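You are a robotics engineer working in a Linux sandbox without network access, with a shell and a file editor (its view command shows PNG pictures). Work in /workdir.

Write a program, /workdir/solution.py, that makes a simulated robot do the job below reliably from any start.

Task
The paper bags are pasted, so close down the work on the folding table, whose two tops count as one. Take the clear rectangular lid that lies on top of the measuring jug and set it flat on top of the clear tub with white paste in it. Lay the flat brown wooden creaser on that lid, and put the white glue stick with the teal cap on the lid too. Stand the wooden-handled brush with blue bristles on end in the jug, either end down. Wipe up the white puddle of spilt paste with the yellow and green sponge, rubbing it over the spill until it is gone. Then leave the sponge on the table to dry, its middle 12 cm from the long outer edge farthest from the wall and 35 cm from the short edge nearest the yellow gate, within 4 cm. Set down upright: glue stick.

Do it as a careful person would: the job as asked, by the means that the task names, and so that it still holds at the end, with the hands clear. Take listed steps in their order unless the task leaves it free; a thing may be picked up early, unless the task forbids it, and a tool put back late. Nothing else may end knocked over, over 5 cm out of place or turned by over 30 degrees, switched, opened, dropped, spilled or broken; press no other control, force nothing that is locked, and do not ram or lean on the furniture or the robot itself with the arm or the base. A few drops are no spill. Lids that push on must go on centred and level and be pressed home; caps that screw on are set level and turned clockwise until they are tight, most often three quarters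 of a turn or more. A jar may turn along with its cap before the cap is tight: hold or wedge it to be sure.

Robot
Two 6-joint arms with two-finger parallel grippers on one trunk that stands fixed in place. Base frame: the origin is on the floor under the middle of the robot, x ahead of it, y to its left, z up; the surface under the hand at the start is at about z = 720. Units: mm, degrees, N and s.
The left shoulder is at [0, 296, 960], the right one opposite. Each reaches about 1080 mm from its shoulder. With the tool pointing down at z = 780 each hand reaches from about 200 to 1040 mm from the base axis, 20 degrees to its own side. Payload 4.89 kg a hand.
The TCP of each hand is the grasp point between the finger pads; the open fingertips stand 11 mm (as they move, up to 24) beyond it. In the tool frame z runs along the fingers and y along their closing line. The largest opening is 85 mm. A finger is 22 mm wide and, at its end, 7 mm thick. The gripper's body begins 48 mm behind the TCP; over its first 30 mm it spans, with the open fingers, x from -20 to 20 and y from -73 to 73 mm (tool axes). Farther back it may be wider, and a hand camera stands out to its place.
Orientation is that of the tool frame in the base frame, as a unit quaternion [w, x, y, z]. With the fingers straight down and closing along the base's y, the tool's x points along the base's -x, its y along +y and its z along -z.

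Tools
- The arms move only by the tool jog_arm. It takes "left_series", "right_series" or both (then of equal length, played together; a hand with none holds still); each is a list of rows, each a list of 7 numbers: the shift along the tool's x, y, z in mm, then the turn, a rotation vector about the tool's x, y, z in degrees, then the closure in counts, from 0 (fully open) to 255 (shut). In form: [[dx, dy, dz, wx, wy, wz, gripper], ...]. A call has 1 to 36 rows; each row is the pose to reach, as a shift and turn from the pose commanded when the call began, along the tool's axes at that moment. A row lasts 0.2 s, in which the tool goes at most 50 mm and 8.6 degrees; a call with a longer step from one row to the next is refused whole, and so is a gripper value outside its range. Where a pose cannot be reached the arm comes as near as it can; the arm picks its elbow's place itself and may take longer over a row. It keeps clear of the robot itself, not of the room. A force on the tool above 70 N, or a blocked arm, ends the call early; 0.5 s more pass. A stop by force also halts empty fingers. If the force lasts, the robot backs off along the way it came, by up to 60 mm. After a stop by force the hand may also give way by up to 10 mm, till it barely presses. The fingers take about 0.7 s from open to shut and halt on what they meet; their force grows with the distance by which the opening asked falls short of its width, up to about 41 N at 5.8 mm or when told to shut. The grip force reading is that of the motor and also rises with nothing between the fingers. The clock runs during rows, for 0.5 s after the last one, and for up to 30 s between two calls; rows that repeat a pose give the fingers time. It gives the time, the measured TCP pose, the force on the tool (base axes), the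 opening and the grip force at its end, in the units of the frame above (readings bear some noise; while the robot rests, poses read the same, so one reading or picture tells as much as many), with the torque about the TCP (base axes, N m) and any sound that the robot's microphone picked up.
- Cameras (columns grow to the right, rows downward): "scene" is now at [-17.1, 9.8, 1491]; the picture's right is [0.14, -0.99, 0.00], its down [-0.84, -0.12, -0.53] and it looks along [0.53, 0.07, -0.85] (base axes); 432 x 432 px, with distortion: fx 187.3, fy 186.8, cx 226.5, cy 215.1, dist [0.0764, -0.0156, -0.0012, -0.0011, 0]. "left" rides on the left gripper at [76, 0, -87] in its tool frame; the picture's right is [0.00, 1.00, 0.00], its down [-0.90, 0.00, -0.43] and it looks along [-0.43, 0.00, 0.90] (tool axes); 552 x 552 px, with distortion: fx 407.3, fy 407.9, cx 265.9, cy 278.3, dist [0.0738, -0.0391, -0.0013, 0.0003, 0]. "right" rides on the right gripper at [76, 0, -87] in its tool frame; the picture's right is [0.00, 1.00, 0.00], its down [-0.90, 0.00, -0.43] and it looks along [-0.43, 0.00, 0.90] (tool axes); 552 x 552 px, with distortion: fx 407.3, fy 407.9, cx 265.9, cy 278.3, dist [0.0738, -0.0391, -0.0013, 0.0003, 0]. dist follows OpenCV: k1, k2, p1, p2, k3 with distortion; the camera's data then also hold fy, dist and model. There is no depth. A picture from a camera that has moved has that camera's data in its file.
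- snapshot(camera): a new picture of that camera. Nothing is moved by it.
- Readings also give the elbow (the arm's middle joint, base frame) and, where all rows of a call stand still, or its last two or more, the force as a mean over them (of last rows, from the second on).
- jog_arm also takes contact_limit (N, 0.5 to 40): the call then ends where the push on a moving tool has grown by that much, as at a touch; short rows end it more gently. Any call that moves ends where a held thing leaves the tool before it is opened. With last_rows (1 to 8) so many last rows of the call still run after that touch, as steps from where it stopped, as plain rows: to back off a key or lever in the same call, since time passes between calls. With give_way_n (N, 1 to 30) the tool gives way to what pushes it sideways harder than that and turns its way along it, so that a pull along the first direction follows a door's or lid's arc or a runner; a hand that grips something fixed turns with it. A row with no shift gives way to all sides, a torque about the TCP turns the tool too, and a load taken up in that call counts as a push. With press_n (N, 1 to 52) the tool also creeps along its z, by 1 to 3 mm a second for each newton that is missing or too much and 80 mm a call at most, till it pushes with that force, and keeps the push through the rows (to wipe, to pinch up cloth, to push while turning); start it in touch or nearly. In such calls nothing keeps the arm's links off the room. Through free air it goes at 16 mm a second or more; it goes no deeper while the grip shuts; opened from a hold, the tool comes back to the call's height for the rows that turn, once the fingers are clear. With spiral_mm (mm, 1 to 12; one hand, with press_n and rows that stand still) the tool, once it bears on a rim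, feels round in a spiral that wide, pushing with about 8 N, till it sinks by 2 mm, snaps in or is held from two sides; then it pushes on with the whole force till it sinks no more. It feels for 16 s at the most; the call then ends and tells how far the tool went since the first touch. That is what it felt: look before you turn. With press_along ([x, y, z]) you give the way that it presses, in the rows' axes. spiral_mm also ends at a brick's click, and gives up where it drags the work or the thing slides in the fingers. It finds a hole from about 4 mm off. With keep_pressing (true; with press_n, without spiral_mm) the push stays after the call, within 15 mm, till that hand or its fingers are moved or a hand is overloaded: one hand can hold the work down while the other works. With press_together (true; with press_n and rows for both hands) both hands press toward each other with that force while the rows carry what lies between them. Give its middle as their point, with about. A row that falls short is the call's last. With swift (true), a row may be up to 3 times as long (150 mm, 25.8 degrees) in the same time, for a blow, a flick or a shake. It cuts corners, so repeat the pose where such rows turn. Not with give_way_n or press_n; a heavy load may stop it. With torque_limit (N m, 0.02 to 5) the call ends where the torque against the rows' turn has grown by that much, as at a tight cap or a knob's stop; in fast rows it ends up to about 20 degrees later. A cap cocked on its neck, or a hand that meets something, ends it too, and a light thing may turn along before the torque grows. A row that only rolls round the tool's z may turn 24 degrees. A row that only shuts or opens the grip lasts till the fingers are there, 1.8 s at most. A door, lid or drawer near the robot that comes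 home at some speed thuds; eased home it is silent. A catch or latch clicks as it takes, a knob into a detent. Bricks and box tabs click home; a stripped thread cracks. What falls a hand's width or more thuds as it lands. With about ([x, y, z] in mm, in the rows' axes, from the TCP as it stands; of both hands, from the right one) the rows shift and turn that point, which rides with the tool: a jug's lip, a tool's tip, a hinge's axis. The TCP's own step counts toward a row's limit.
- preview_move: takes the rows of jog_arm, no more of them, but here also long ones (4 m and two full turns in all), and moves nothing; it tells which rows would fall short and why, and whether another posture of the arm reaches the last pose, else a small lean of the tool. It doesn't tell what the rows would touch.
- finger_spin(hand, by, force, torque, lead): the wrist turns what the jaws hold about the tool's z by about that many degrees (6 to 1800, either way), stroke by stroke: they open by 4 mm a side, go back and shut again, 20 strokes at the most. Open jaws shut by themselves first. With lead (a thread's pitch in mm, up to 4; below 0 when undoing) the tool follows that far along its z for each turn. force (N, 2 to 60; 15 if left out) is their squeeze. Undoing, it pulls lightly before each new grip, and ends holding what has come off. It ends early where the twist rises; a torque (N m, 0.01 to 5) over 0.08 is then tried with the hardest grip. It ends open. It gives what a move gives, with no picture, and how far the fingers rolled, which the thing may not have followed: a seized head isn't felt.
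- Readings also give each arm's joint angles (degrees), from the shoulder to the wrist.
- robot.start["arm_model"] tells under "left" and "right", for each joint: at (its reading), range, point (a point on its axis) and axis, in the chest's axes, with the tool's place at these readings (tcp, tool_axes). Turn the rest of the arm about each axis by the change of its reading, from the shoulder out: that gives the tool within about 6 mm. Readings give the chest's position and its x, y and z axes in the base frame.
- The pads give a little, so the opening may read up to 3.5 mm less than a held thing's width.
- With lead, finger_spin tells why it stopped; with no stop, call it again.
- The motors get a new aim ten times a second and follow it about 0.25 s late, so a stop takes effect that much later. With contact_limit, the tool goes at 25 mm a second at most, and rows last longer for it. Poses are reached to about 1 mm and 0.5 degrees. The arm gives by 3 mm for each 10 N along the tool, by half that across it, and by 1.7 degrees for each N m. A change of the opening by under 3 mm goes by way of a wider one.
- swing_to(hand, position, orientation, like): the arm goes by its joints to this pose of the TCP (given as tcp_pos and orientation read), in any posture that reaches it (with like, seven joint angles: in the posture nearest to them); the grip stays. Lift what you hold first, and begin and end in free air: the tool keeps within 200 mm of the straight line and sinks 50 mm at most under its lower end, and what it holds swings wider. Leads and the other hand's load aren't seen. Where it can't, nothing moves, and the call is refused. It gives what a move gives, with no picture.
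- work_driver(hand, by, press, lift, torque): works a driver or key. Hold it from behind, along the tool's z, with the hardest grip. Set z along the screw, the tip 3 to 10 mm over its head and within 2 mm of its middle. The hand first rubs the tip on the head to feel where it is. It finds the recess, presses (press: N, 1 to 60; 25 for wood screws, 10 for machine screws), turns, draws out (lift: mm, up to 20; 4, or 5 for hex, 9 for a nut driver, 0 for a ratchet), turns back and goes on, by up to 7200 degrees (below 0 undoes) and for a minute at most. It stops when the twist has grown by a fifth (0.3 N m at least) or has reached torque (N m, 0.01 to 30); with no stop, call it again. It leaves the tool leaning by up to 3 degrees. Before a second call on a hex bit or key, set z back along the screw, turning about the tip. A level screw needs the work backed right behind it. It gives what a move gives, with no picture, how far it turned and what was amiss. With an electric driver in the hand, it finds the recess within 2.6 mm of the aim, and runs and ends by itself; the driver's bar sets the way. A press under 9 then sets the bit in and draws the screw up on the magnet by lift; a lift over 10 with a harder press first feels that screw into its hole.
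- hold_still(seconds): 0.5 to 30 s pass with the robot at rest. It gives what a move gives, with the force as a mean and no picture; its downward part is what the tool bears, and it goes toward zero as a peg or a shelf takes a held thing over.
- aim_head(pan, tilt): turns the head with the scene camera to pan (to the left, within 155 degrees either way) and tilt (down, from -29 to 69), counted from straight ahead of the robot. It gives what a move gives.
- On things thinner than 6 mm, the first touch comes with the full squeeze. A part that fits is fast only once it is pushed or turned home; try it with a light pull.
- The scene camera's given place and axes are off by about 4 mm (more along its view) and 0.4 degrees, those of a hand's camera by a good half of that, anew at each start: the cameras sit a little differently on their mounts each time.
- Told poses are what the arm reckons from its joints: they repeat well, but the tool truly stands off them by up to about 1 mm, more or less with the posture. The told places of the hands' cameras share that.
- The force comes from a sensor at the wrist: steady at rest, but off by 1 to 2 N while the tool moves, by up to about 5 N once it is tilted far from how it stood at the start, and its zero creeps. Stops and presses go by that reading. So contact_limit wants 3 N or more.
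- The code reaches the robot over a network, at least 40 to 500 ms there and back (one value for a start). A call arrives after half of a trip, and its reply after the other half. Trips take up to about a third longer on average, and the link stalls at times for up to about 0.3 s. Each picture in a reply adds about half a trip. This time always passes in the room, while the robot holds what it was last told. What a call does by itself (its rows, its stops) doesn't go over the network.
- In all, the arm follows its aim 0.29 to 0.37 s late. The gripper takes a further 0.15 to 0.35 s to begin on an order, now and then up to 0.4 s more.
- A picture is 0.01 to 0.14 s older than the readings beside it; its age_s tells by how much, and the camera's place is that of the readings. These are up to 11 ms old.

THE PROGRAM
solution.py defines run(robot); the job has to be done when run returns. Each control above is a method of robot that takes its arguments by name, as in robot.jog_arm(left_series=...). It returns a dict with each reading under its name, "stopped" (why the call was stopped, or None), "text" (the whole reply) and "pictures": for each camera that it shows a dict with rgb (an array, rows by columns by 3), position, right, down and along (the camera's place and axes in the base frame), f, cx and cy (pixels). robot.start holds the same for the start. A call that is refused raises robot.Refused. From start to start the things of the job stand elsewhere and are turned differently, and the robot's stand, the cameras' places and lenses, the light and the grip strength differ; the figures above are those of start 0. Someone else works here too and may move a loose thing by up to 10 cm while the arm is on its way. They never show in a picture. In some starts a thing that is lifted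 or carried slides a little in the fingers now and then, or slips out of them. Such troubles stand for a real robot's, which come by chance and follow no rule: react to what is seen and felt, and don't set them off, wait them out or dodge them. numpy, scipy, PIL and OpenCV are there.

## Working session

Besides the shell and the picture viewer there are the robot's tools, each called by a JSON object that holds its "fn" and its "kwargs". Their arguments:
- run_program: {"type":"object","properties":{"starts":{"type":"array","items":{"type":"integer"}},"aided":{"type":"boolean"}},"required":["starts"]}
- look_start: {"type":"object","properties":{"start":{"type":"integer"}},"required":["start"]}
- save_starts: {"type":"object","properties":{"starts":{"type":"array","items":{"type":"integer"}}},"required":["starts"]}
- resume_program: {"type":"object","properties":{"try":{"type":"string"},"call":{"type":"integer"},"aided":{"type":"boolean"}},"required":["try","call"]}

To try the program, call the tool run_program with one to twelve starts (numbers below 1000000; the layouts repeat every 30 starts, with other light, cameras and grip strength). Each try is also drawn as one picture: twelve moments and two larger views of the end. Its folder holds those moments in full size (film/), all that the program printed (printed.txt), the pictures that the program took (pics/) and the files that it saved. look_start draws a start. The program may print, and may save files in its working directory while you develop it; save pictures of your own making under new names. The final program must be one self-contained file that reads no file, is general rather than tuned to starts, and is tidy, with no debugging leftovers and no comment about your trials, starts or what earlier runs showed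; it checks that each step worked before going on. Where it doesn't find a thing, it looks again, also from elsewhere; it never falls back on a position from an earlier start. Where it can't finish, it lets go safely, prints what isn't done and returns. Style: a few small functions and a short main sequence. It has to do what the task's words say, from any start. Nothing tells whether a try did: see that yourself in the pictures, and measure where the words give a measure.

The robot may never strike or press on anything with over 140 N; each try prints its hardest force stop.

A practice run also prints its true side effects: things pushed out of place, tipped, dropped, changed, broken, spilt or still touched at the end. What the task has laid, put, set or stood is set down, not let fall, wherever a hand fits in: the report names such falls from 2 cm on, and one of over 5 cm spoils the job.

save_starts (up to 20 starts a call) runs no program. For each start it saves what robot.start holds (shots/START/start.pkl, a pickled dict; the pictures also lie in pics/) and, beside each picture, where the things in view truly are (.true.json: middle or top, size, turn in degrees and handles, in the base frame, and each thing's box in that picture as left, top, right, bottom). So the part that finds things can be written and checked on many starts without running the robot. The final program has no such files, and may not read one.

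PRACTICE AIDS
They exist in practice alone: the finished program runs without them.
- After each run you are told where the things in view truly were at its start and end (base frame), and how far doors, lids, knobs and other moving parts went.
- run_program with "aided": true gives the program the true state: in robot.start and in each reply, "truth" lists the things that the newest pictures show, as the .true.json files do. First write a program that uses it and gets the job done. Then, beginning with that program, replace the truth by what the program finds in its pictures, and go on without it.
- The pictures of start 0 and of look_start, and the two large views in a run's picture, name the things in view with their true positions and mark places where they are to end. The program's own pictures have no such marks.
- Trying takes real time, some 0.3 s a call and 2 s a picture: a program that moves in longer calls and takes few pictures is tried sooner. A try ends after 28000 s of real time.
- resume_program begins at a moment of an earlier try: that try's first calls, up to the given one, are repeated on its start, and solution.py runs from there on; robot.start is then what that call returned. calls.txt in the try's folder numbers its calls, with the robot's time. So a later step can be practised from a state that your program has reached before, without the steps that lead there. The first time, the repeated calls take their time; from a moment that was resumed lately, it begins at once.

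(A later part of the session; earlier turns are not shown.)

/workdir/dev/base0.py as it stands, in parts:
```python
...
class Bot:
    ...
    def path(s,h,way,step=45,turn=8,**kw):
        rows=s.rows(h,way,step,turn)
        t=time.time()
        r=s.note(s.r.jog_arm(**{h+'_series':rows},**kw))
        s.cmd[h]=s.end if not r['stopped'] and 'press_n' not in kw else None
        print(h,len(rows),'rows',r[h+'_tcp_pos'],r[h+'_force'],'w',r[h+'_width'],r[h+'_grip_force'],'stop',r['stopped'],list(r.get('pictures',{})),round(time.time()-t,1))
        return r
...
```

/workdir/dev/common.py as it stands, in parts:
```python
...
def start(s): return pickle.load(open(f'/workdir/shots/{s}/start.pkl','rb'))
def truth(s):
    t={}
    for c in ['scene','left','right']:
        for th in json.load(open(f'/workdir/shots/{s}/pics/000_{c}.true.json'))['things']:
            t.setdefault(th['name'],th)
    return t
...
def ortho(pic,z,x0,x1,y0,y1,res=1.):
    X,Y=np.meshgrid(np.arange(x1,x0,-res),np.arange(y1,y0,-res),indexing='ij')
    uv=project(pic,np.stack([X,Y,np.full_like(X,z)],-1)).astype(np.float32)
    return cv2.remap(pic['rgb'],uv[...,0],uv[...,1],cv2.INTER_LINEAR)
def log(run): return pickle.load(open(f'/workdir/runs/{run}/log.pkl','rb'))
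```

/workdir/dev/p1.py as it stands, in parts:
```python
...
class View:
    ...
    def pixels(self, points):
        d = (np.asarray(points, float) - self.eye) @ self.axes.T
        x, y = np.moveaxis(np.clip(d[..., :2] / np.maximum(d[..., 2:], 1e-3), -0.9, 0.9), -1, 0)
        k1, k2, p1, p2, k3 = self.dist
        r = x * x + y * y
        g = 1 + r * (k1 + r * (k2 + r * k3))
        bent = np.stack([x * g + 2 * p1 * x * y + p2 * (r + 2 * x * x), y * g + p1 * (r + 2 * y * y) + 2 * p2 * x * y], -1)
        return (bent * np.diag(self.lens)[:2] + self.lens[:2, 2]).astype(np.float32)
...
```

View /workdir/dev/a.png

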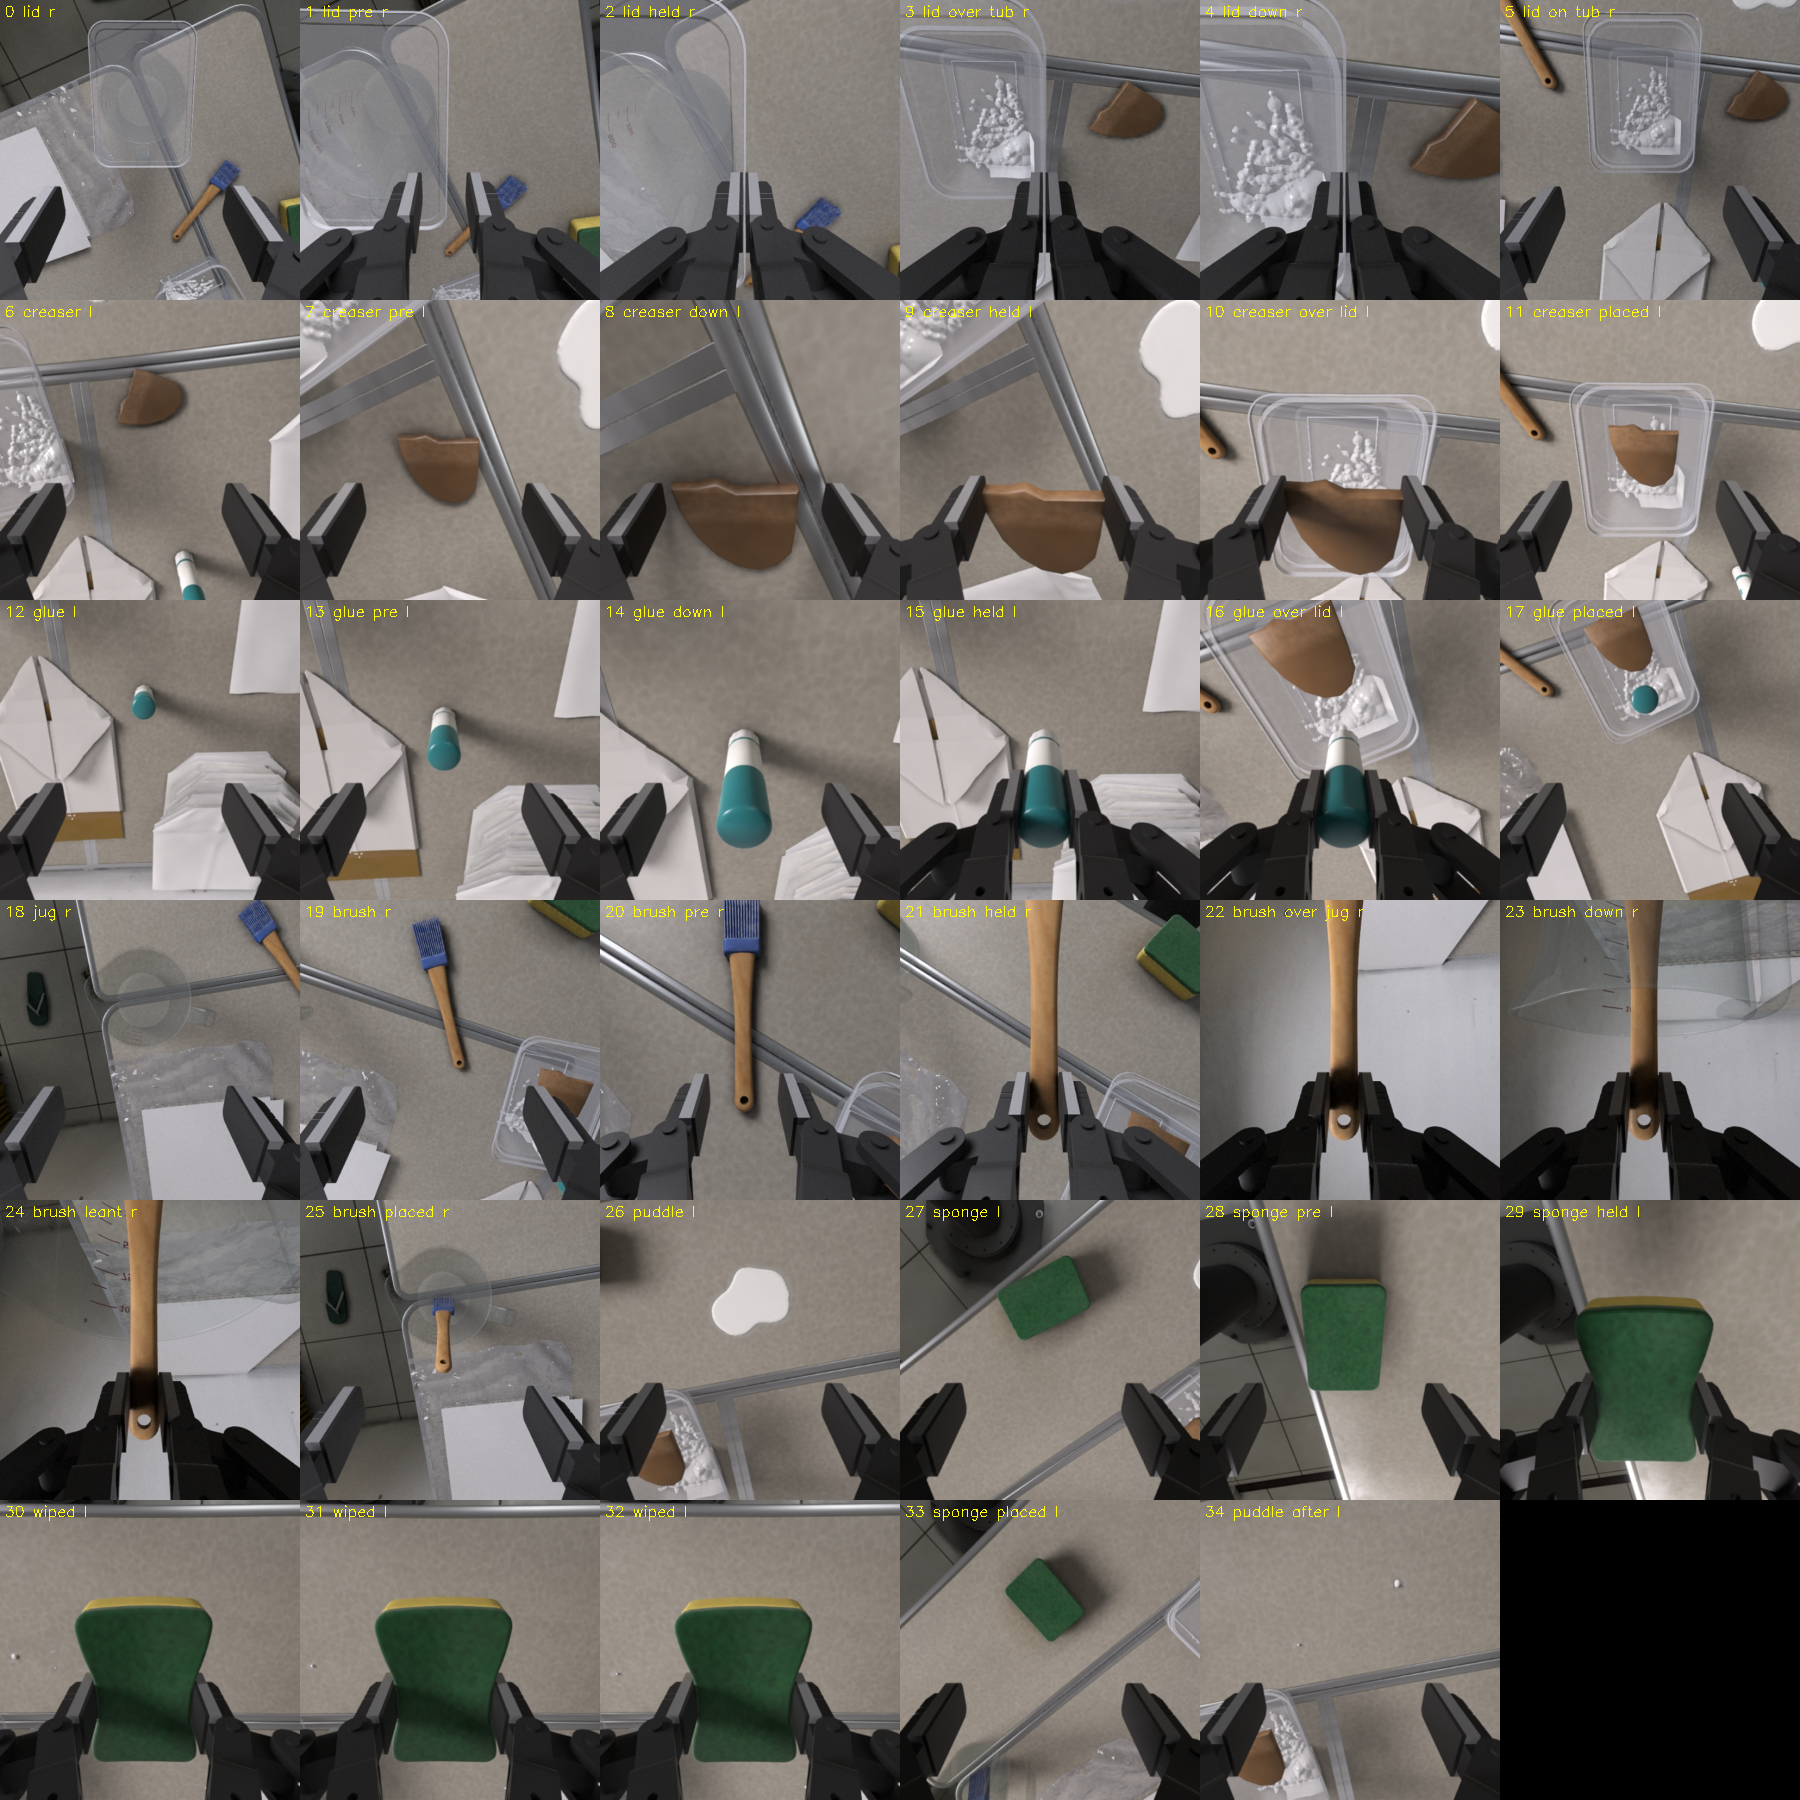

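```bash
cd /workdir/dev && python - <<'E'
from common import *
rows=[]
for s in (0,3,4,7):
    L=log(f'008_start{s}')
    rows.append(np.hstack([cv2.resize(e['pic']['rgb'][:,:,::-1],(380,380),interpolation=cv2.INTER_AREA) for e in L[:5]]))
cv2.imwrite('a.png',np.vstack(rows))
for s in range(30):
    t=truth(s); d=start(s)
    tb=np.array(t['folding table']['top'][:2])
    f=lambda n:(str(np.round(np.array(t[n]['centre'][:2])-tb).astype(int).tolist())+(f"{t[n].get('yaw',0):.0f}")).ljust(18) if n in t else 'none'.ljust(18)
    print(s,tb,*[f(n) for n in ('tub lid','paste tub','wooden creaser','glue stick','paste brush','sponge')], np.round(d['left_tcp_pos']),np.round(d['right_tcp_pos']))
E
```

```text
0 [761. 150.] [-168, -514]67     [-115, -82]-173    [-135, 76]30       [93, 110]28        [-204, -266]-148   [-376, -152]0      [ 468.   76. 1176.] [ 496. -260. 1117.]
1 [811. 200.] [-262, -507]-95    [-71, -56]83       [-134, 183]93      [65, 207]-14       [-283, -264]-142   [-304, -61]0       [ 598.  278. 1117.] [ 517. -216. 1155.]
2 [861. 150.] [-201, -448]8      [-111, -141]88     [-147, 17]129      [-22, 103]-165     [-403, -191]-94    [-274, -86]0       [ 547.  121. 1121.] [ 506. -242. 1098.]
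3 [861. 150.] [-189, -508]-59    [19, -186]-2       [-298, 211]56      [-144, -2]-35      [-345, -227]14     [-238, -66]0       [ 550.  108. 1108.] [ 610. -424. 1166.]
4 [811. 200.] [-145, -445]-101   [-73, -104]-106    [-192, 319]-177    [-36, 204]103      [-369, -389]82     [-229, -80]0       [ 554.  316. 1160.] [ 524. -199. 1125.]
5 [811. 150.] [-187, -475]-63    [-131, -179]-12    [-187, 309]-118    [-46, -21]78       [-309, -432]86     [-137, -9]0        [ 540.  150. 1160.] [ 628. -353. 1106.]
6 [861. 150.] [-188, -524]150    [-155, -275]101    [-241, -50]-88     [-90, 178]-31      [-340, -256]47     [-371, -51]0       [ 529.  185. 1176.] [ 620. -371. 1109.]
7 [811. 200.] [-148, -287]-79    [-54, -66]-64      [-75, 116]-59      [21, 108]-177      [-311, -267]-73    [-219, -64]0       [ 536.  362. 1135.] [ 599. -190. 1128.]
8 [861. 200.] [-153, -308]-77    [-83, -54]144      [-142, 157]176     [1, 142]-27        [-332, -340]-51    [-302, -135]0      [ 486.  279. 1150.] [ 530. -182. 1082.]
9 [761. 100.] [-151, -405]102    [-138, -109]46     [-151, 127]-124    [44, 192]79        [-318, -444]78     [-310, -250]0      [ 467.   87. 1187.] [ 489. -272. 1182.]
10 [761. 100.] [-178, -421]-75    [-73, -63]57       [-173, 280]163     [6, 196]-60        [-373, -430]-61    [-311, -124]0      [ 603.  147. 1109.] [ 498. -334. 1156.]
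11 [761. 100.] [-180, -422]-122   [-40, -48]-89      [-181, 159]-131    [-77, 111]-155     [-219, -137]43     [-394, -123]0      [ 527.  190. 1143.] [ 527. -273. 1104.]
12 [811. 200.] [-170, -420]-92    [-58, -153]122     [-153, 58]-18      [1, 31]-68         [-308, -507]76     [-376, -85]0       [ 518.  213. 1121.] [ 512. -230. 1086.]
13 [811. 150.] [-194, -449]-90    [-91, -140]-90     [-167, 235]171     [130, 277]-24      [-345, -299]54     [-227, -133]0      [ 523.  201. 1151.] [ 623. -333. 1094.]
14 [861. 100.] [-185, -525]91     [-126, -157]-132   [-239, 204]124     [5, 218]72         [-347, -336]48     [-372, -130]0      [ 460.  117. 1180.] [ 583. -366. 1184.]
15 [811. 150.] [-163, -337]-68    [-61, -58]-76      [-176, 179]-100    [-137, 75]-99      [-328, -416]-111   [-239, -58]0       [ 504.  245. 1109.] [ 518. -210. 1116.]
16 [861. 150.] [-169, -482]176    [-68, -110]-158    [-236, 241]-77     [2, 109]-88        [-389, -158]92     [-283, -131]0      [ 529.  186. 1081.] [ 496. -261. 1179.]
17 [811. 100.] [-283, -470]-165   [-44, -109]-103    [66, 128]-80       [150, 161]-85      [-348, -274]-95    [-293, -60]0       [ 544.  134. 1105.] [ 545. -286. 1100.]
18 [761. 150.] [-267, -524]-160   [-119, -164]101    [-51, 77]122       [-91, 193]167      [-404, -169]93     [-299, -212]0      [ 551.  100. 1111.] [ 615. -384. 1153.]
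19 [811. 100.] [-160, -445]-99    [-164, -83]90      [-229, 236]7       [150, 164]-71      [-397, -167]-77    [-230, -239]0      [ 551.   99. 1114.] [ 497. -259. 1184.]
20 [811. 150.] [-175, -496]-62    [-144, -125]-119   [-151, 145]5       [74, 85]-81        [-377, -395]107    [-343, -155]0      [ 549.  111. 1099.] [ 554. -413. 1162.]
21 [761. 150.] [-219, -501]76     [-72, -179]-97     [72, 140]-129      [-137, 235]-73     [-391, -441]70     [-395, -61]0       [ 548.  120. 1080.] [ 498. -257. 1183.]
22 [811. 150.] [-268, -506]-92    [-143, -98]11      [-128, 90]141      [-51, 177]98       [-278, -293]-32    [-379, -86]0       [ 540.  149. 1128.] [ 554. -298. 1131.]
23 [861. 100.] [-180, -466]123    [-136, -182]164    [109, 148]-103     [-161, 244]-138    [-352, -408]-92    [-289, -46]0       [ 553.   94. 1110.] [ 584. -390. 1120.]
24 [861. 200.] [-230, -426]94     [-127, -140]76     [-217, 308]-101    [7, -97]-77        [-384, -291]67     [-316, -90]0       [ 522.  204. 1185.] [ 526. -191. 1136.]
25 [761. 150.] [-171, -453]-143   [-96, -18]16       [-70, 168]78       [-146, 251]-8      [-219, -284]-7     [-242, -166]0      [ 626.  266. 1081.] [ 551. -260. 1104.]
26 [811. 100.] [-196, -436]-77    [-109, -95]157     [-146, 129]-41     [-55, 36]176       [-362, -405]-116   [-363, -83]0       [ 544.  139. 1134.] [ 475. -297. 1177.]
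27 [761. 150.] [-208, -401]-62    [-77, -130]90      [-190, 167]97      [103, 139]20       [-350, -259]-178   [-266, -135]0      [ 594.  272. 1081.] [ 491. -270. 1179.]
28 [811. 150.] [-285, -509]162    [-82, -163]-159    [108, 135]-176     [-120, -44]-96     [-253, -352]164    [-384, -123]0      [ 591.  137. 1080.] [ 606. -408. 1114.]
29 [811. 200.] [-197, -460]43     [-156, -134]67     [-192, 147]5       [-5, 85]-1         [-369, -327]104    [-338, -78]0       [ 524.  197. 1166.] [ 530. -183. 1178.]
```

View /workdir/dev/a.png

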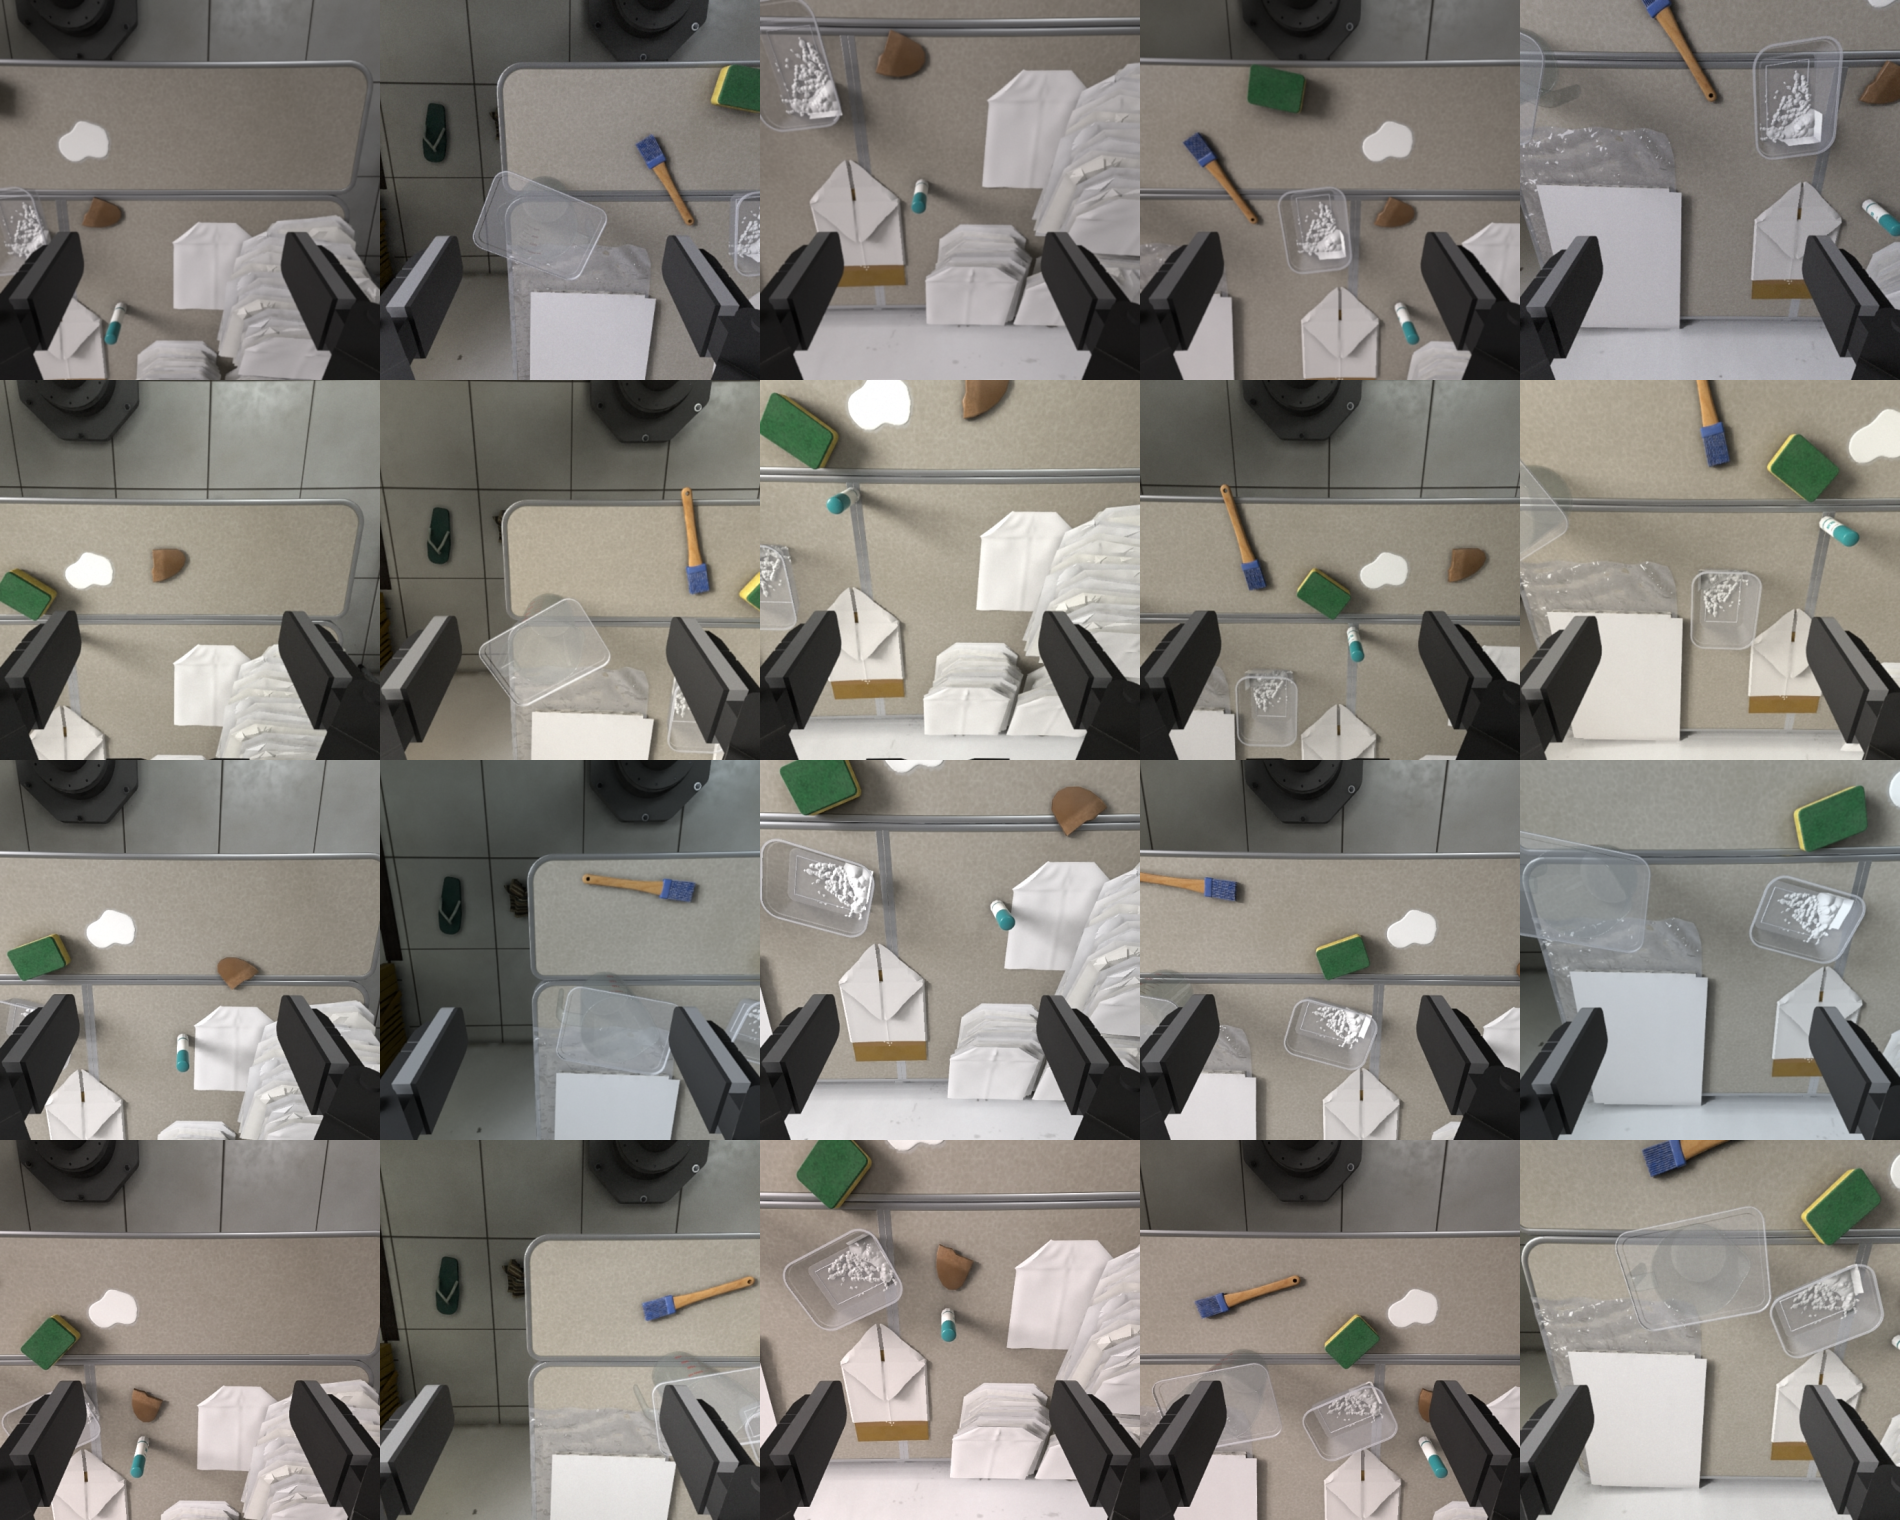

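```bash
cd /workdir/dev && cat > t4.py <<'E'
from common import *
from p1 import *
from collections import defaultdict
S=defaultdict(list)
def hd(y): return np.array([np.cos(np.radians(y)),np.sin(np.radians(y)),0])
pics=[(start(s)['pictures'][c],truth(s)) for s in range(30) for c in ('left','right')]+[(e['pic'],truth(s)) for s in range(12) for e in log(f'008_start{s}')]
for pic,t in pics:
        v=View(pic); tb=np.array(t['folding table']['top'])
        ch=(v.tone[...,0]-v.tone[...,1])+1j*(v.tone[...,2]-v.tone[...,1])
        lit=v.tone[...,1]>np.median(v.tone[...,1])
        ch-=np.median(ch.real[lit])+1j*np.median(ch.imag[lit])
        b=t['paste brush']; bc=np.array(b['centre'])
        pts={'creaser':t['wooden creaser']['centre'],'cap':np.array(t['glue stick']['centre'])+[0,0,35],'green':np.array(t['sponge']['centre'])+[0,0,16],
             'wood':bc+10*hd(b['yaw']),'ferrule':bc+57*hd(b['yaw'])+[0,0,4],'bristle':bc+85*hd(b['yaw']),'puddle':tb+[-286,52,0],'card':tb+[350,-26,2],'table':tb+[-380,140,0],'table2':tb+[-130,-330,0]}
        for k,p in pts.items():
            u,w=v.pixels(p)
            if 5<u<546 and 5<w<546 and (w<325 or abs(u-266)<110):
                S[k].append(ch[int(w)-1:int(w)+3,int(u)-1:int(u)+3].mean())
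        y=(ch.imag<-0.6)&(ch.real>-0.15)&(ch.real<0.12)
        if y.sum()>100: S['yellow'].append(ch[y].mean())
for k,a in S.items():
    a=np.array(a); f=lambda x:np.round(np.percentile(x,[0,5,50,95,100]),2)
    print(f'{k:9s}',len(a),'sat',f(abs(a)),'hue',np.round(f(np.degrees(np.angle(a))%360)))
print([(s,truth(s)['tub lid']['yaw'],truth(s)['measuring jug']['yaw']) for s in range(30)])
E
python t4.py; python - <<'E'
import sys; sys.path.insert(0,'/workdir/dev')
from common import *
m=start(0)['arm_model']['right']
print(m)
L=log('009_start0'); ims=[]
for i,z,n in ((19,726,'paste brush'),(18,865,'measuring jug'),(5,779,'tub lid')):
    e=L[i]; c=e['truth'][n]['centre']
    ims.append(ortho(e['pic'],z,c[0]-125,c[0]+125,c[1]-125,c[1]+125,0.4))
e=log('008_start4')[1]; ims2=[ortho(e['pic'],720,360,672.5,-430,-117.5,0.5), ortho(log('008_start3')[1]['pic'],720,410,722.5,-480,-167.5,0.5),cv2.resize(L[18]['pic']['rgb'][50:350,130:430],(625,625),interpolation=cv2.INTER_CUBIC)]
cv2.imwrite('/workdir/dev/a.png',np.vstack([np.hstack(ims),np.hstack(ims2)])[:,:,::-1])
E
```

```text
creaser   71 sat [0.3  0.3  0.34 0.4  0.41] hue [309. 309. 312. 314. 316.]
green     75 sat [0.59 0.62 0.66 0.68 0.71] hue [208. 209. 210. 215. 215.]
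wood      73 sat [0.26 0.41 0.45 0.5  0.51] hue [300. 301. 303. 306. 312.]
ferrule   74 sat [0.37 0.43 0.5  0.57 0.58] hue [112. 114. 117. 119. 120.]
bristle   75 sat [0.35 0.38 0.44 0.52 0.56] hue [110. 112. 114. 117. 119.]
puddle    68 sat [0.01 0.02 0.06 0.08 0.11] hue [112. 114. 121. 154. 184.]
card      41 sat [0.07 0.15 0.4  0.56 0.58] hue [291. 291. 293. 298. 301.]
table     46 sat [0.   0.   0.01 0.02 0.02] hue [ 17.  73. 277. 338. 348.]
table2    80 sat [0.   0.01 0.02 0.06 0.07] hue [ 74. 103. 291. 339. 357.]
cap       58 sat [0.59 0.62 0.76 0.81 0.83] hue [172. 173. 174. 178. 178.]
yellow    16 sat [0.62 0.62 0.63 0.66 0.66] hue [277. 278. 279. 279. 280.]
[(0, 67.0, 67.0), (1, -95.0, -95.0), (2, 8.0, 8.0), (3, -59.0, -59.0), (4, -101.0, -101.0), (5, -63.0, -63.0), (6, 150.0, 150.0), (7, -79.0, -79.0), (8, -77.0, -77.0), (9, 102.0, 102.0), (10, -75.0, -75.0), (11, -122.0, -122.0), (12, -92.0, -92.0), (13, -90.0, -90.0), (14, 91.0, 91.0), (15, -68.0, -68.0), (16, 176.0, 176.0), (17, -165.0, -165.0), (18, -160.0, -160.0), (19, -99.0, -99.0), (20, -62.0, -62.0), (21, 76.0, 76.0), (22, -92.0, -92.0), (23, 123.0, 123.0), (24, 94.0, 94.0), (25, -143.0, -143.0), (26, -77.0, -77.0), (27, -62.0, -62.0), (28, 162.0, 162.0), (29, 43.0, 43.0)]
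{'at': [3.34, -6.29, 0.0, 99.73, 93.46, 89.96, 3.37], 'range': [[-170.0, 170.0], [-95.0, 112.0], [0.0, 0.0], [2.0, 164.0], [-66.0, 273.0], [-170.0, 170.0], [-175.0, 175.0]], 'point': [[60.0, -420.0, 0.0], [52.0, -282.2, 0.0], [52.0, -282.2, 0.0], [13.1, -415.7, 422.4], [403.7, -393.0, 398.9], [396.4, -266.2, 398.9], [496.2, -260.3, 298.9]], 'axis': [[0.0, 0.0, 1.0], [-0.0582, 0.9983, 0.0], [0.0, 0.0, 0.0], [-0.0582, 0.9983, 0.0], [0.0582, -0.9983, 0.0], [-0.9983, -0.0582, -0.0002], [0.0002, 0.0008, -1.0]], 'slides': [False, False, False, False, False, False, False], 'tcp': [496.2, -260.2, 156.9], 'tool_axes': [[-1.0, 0.0006, -0.0002], [0.0006, 1.0, 0.0008], [0.0002, 0.0008, -1.0]]}
```

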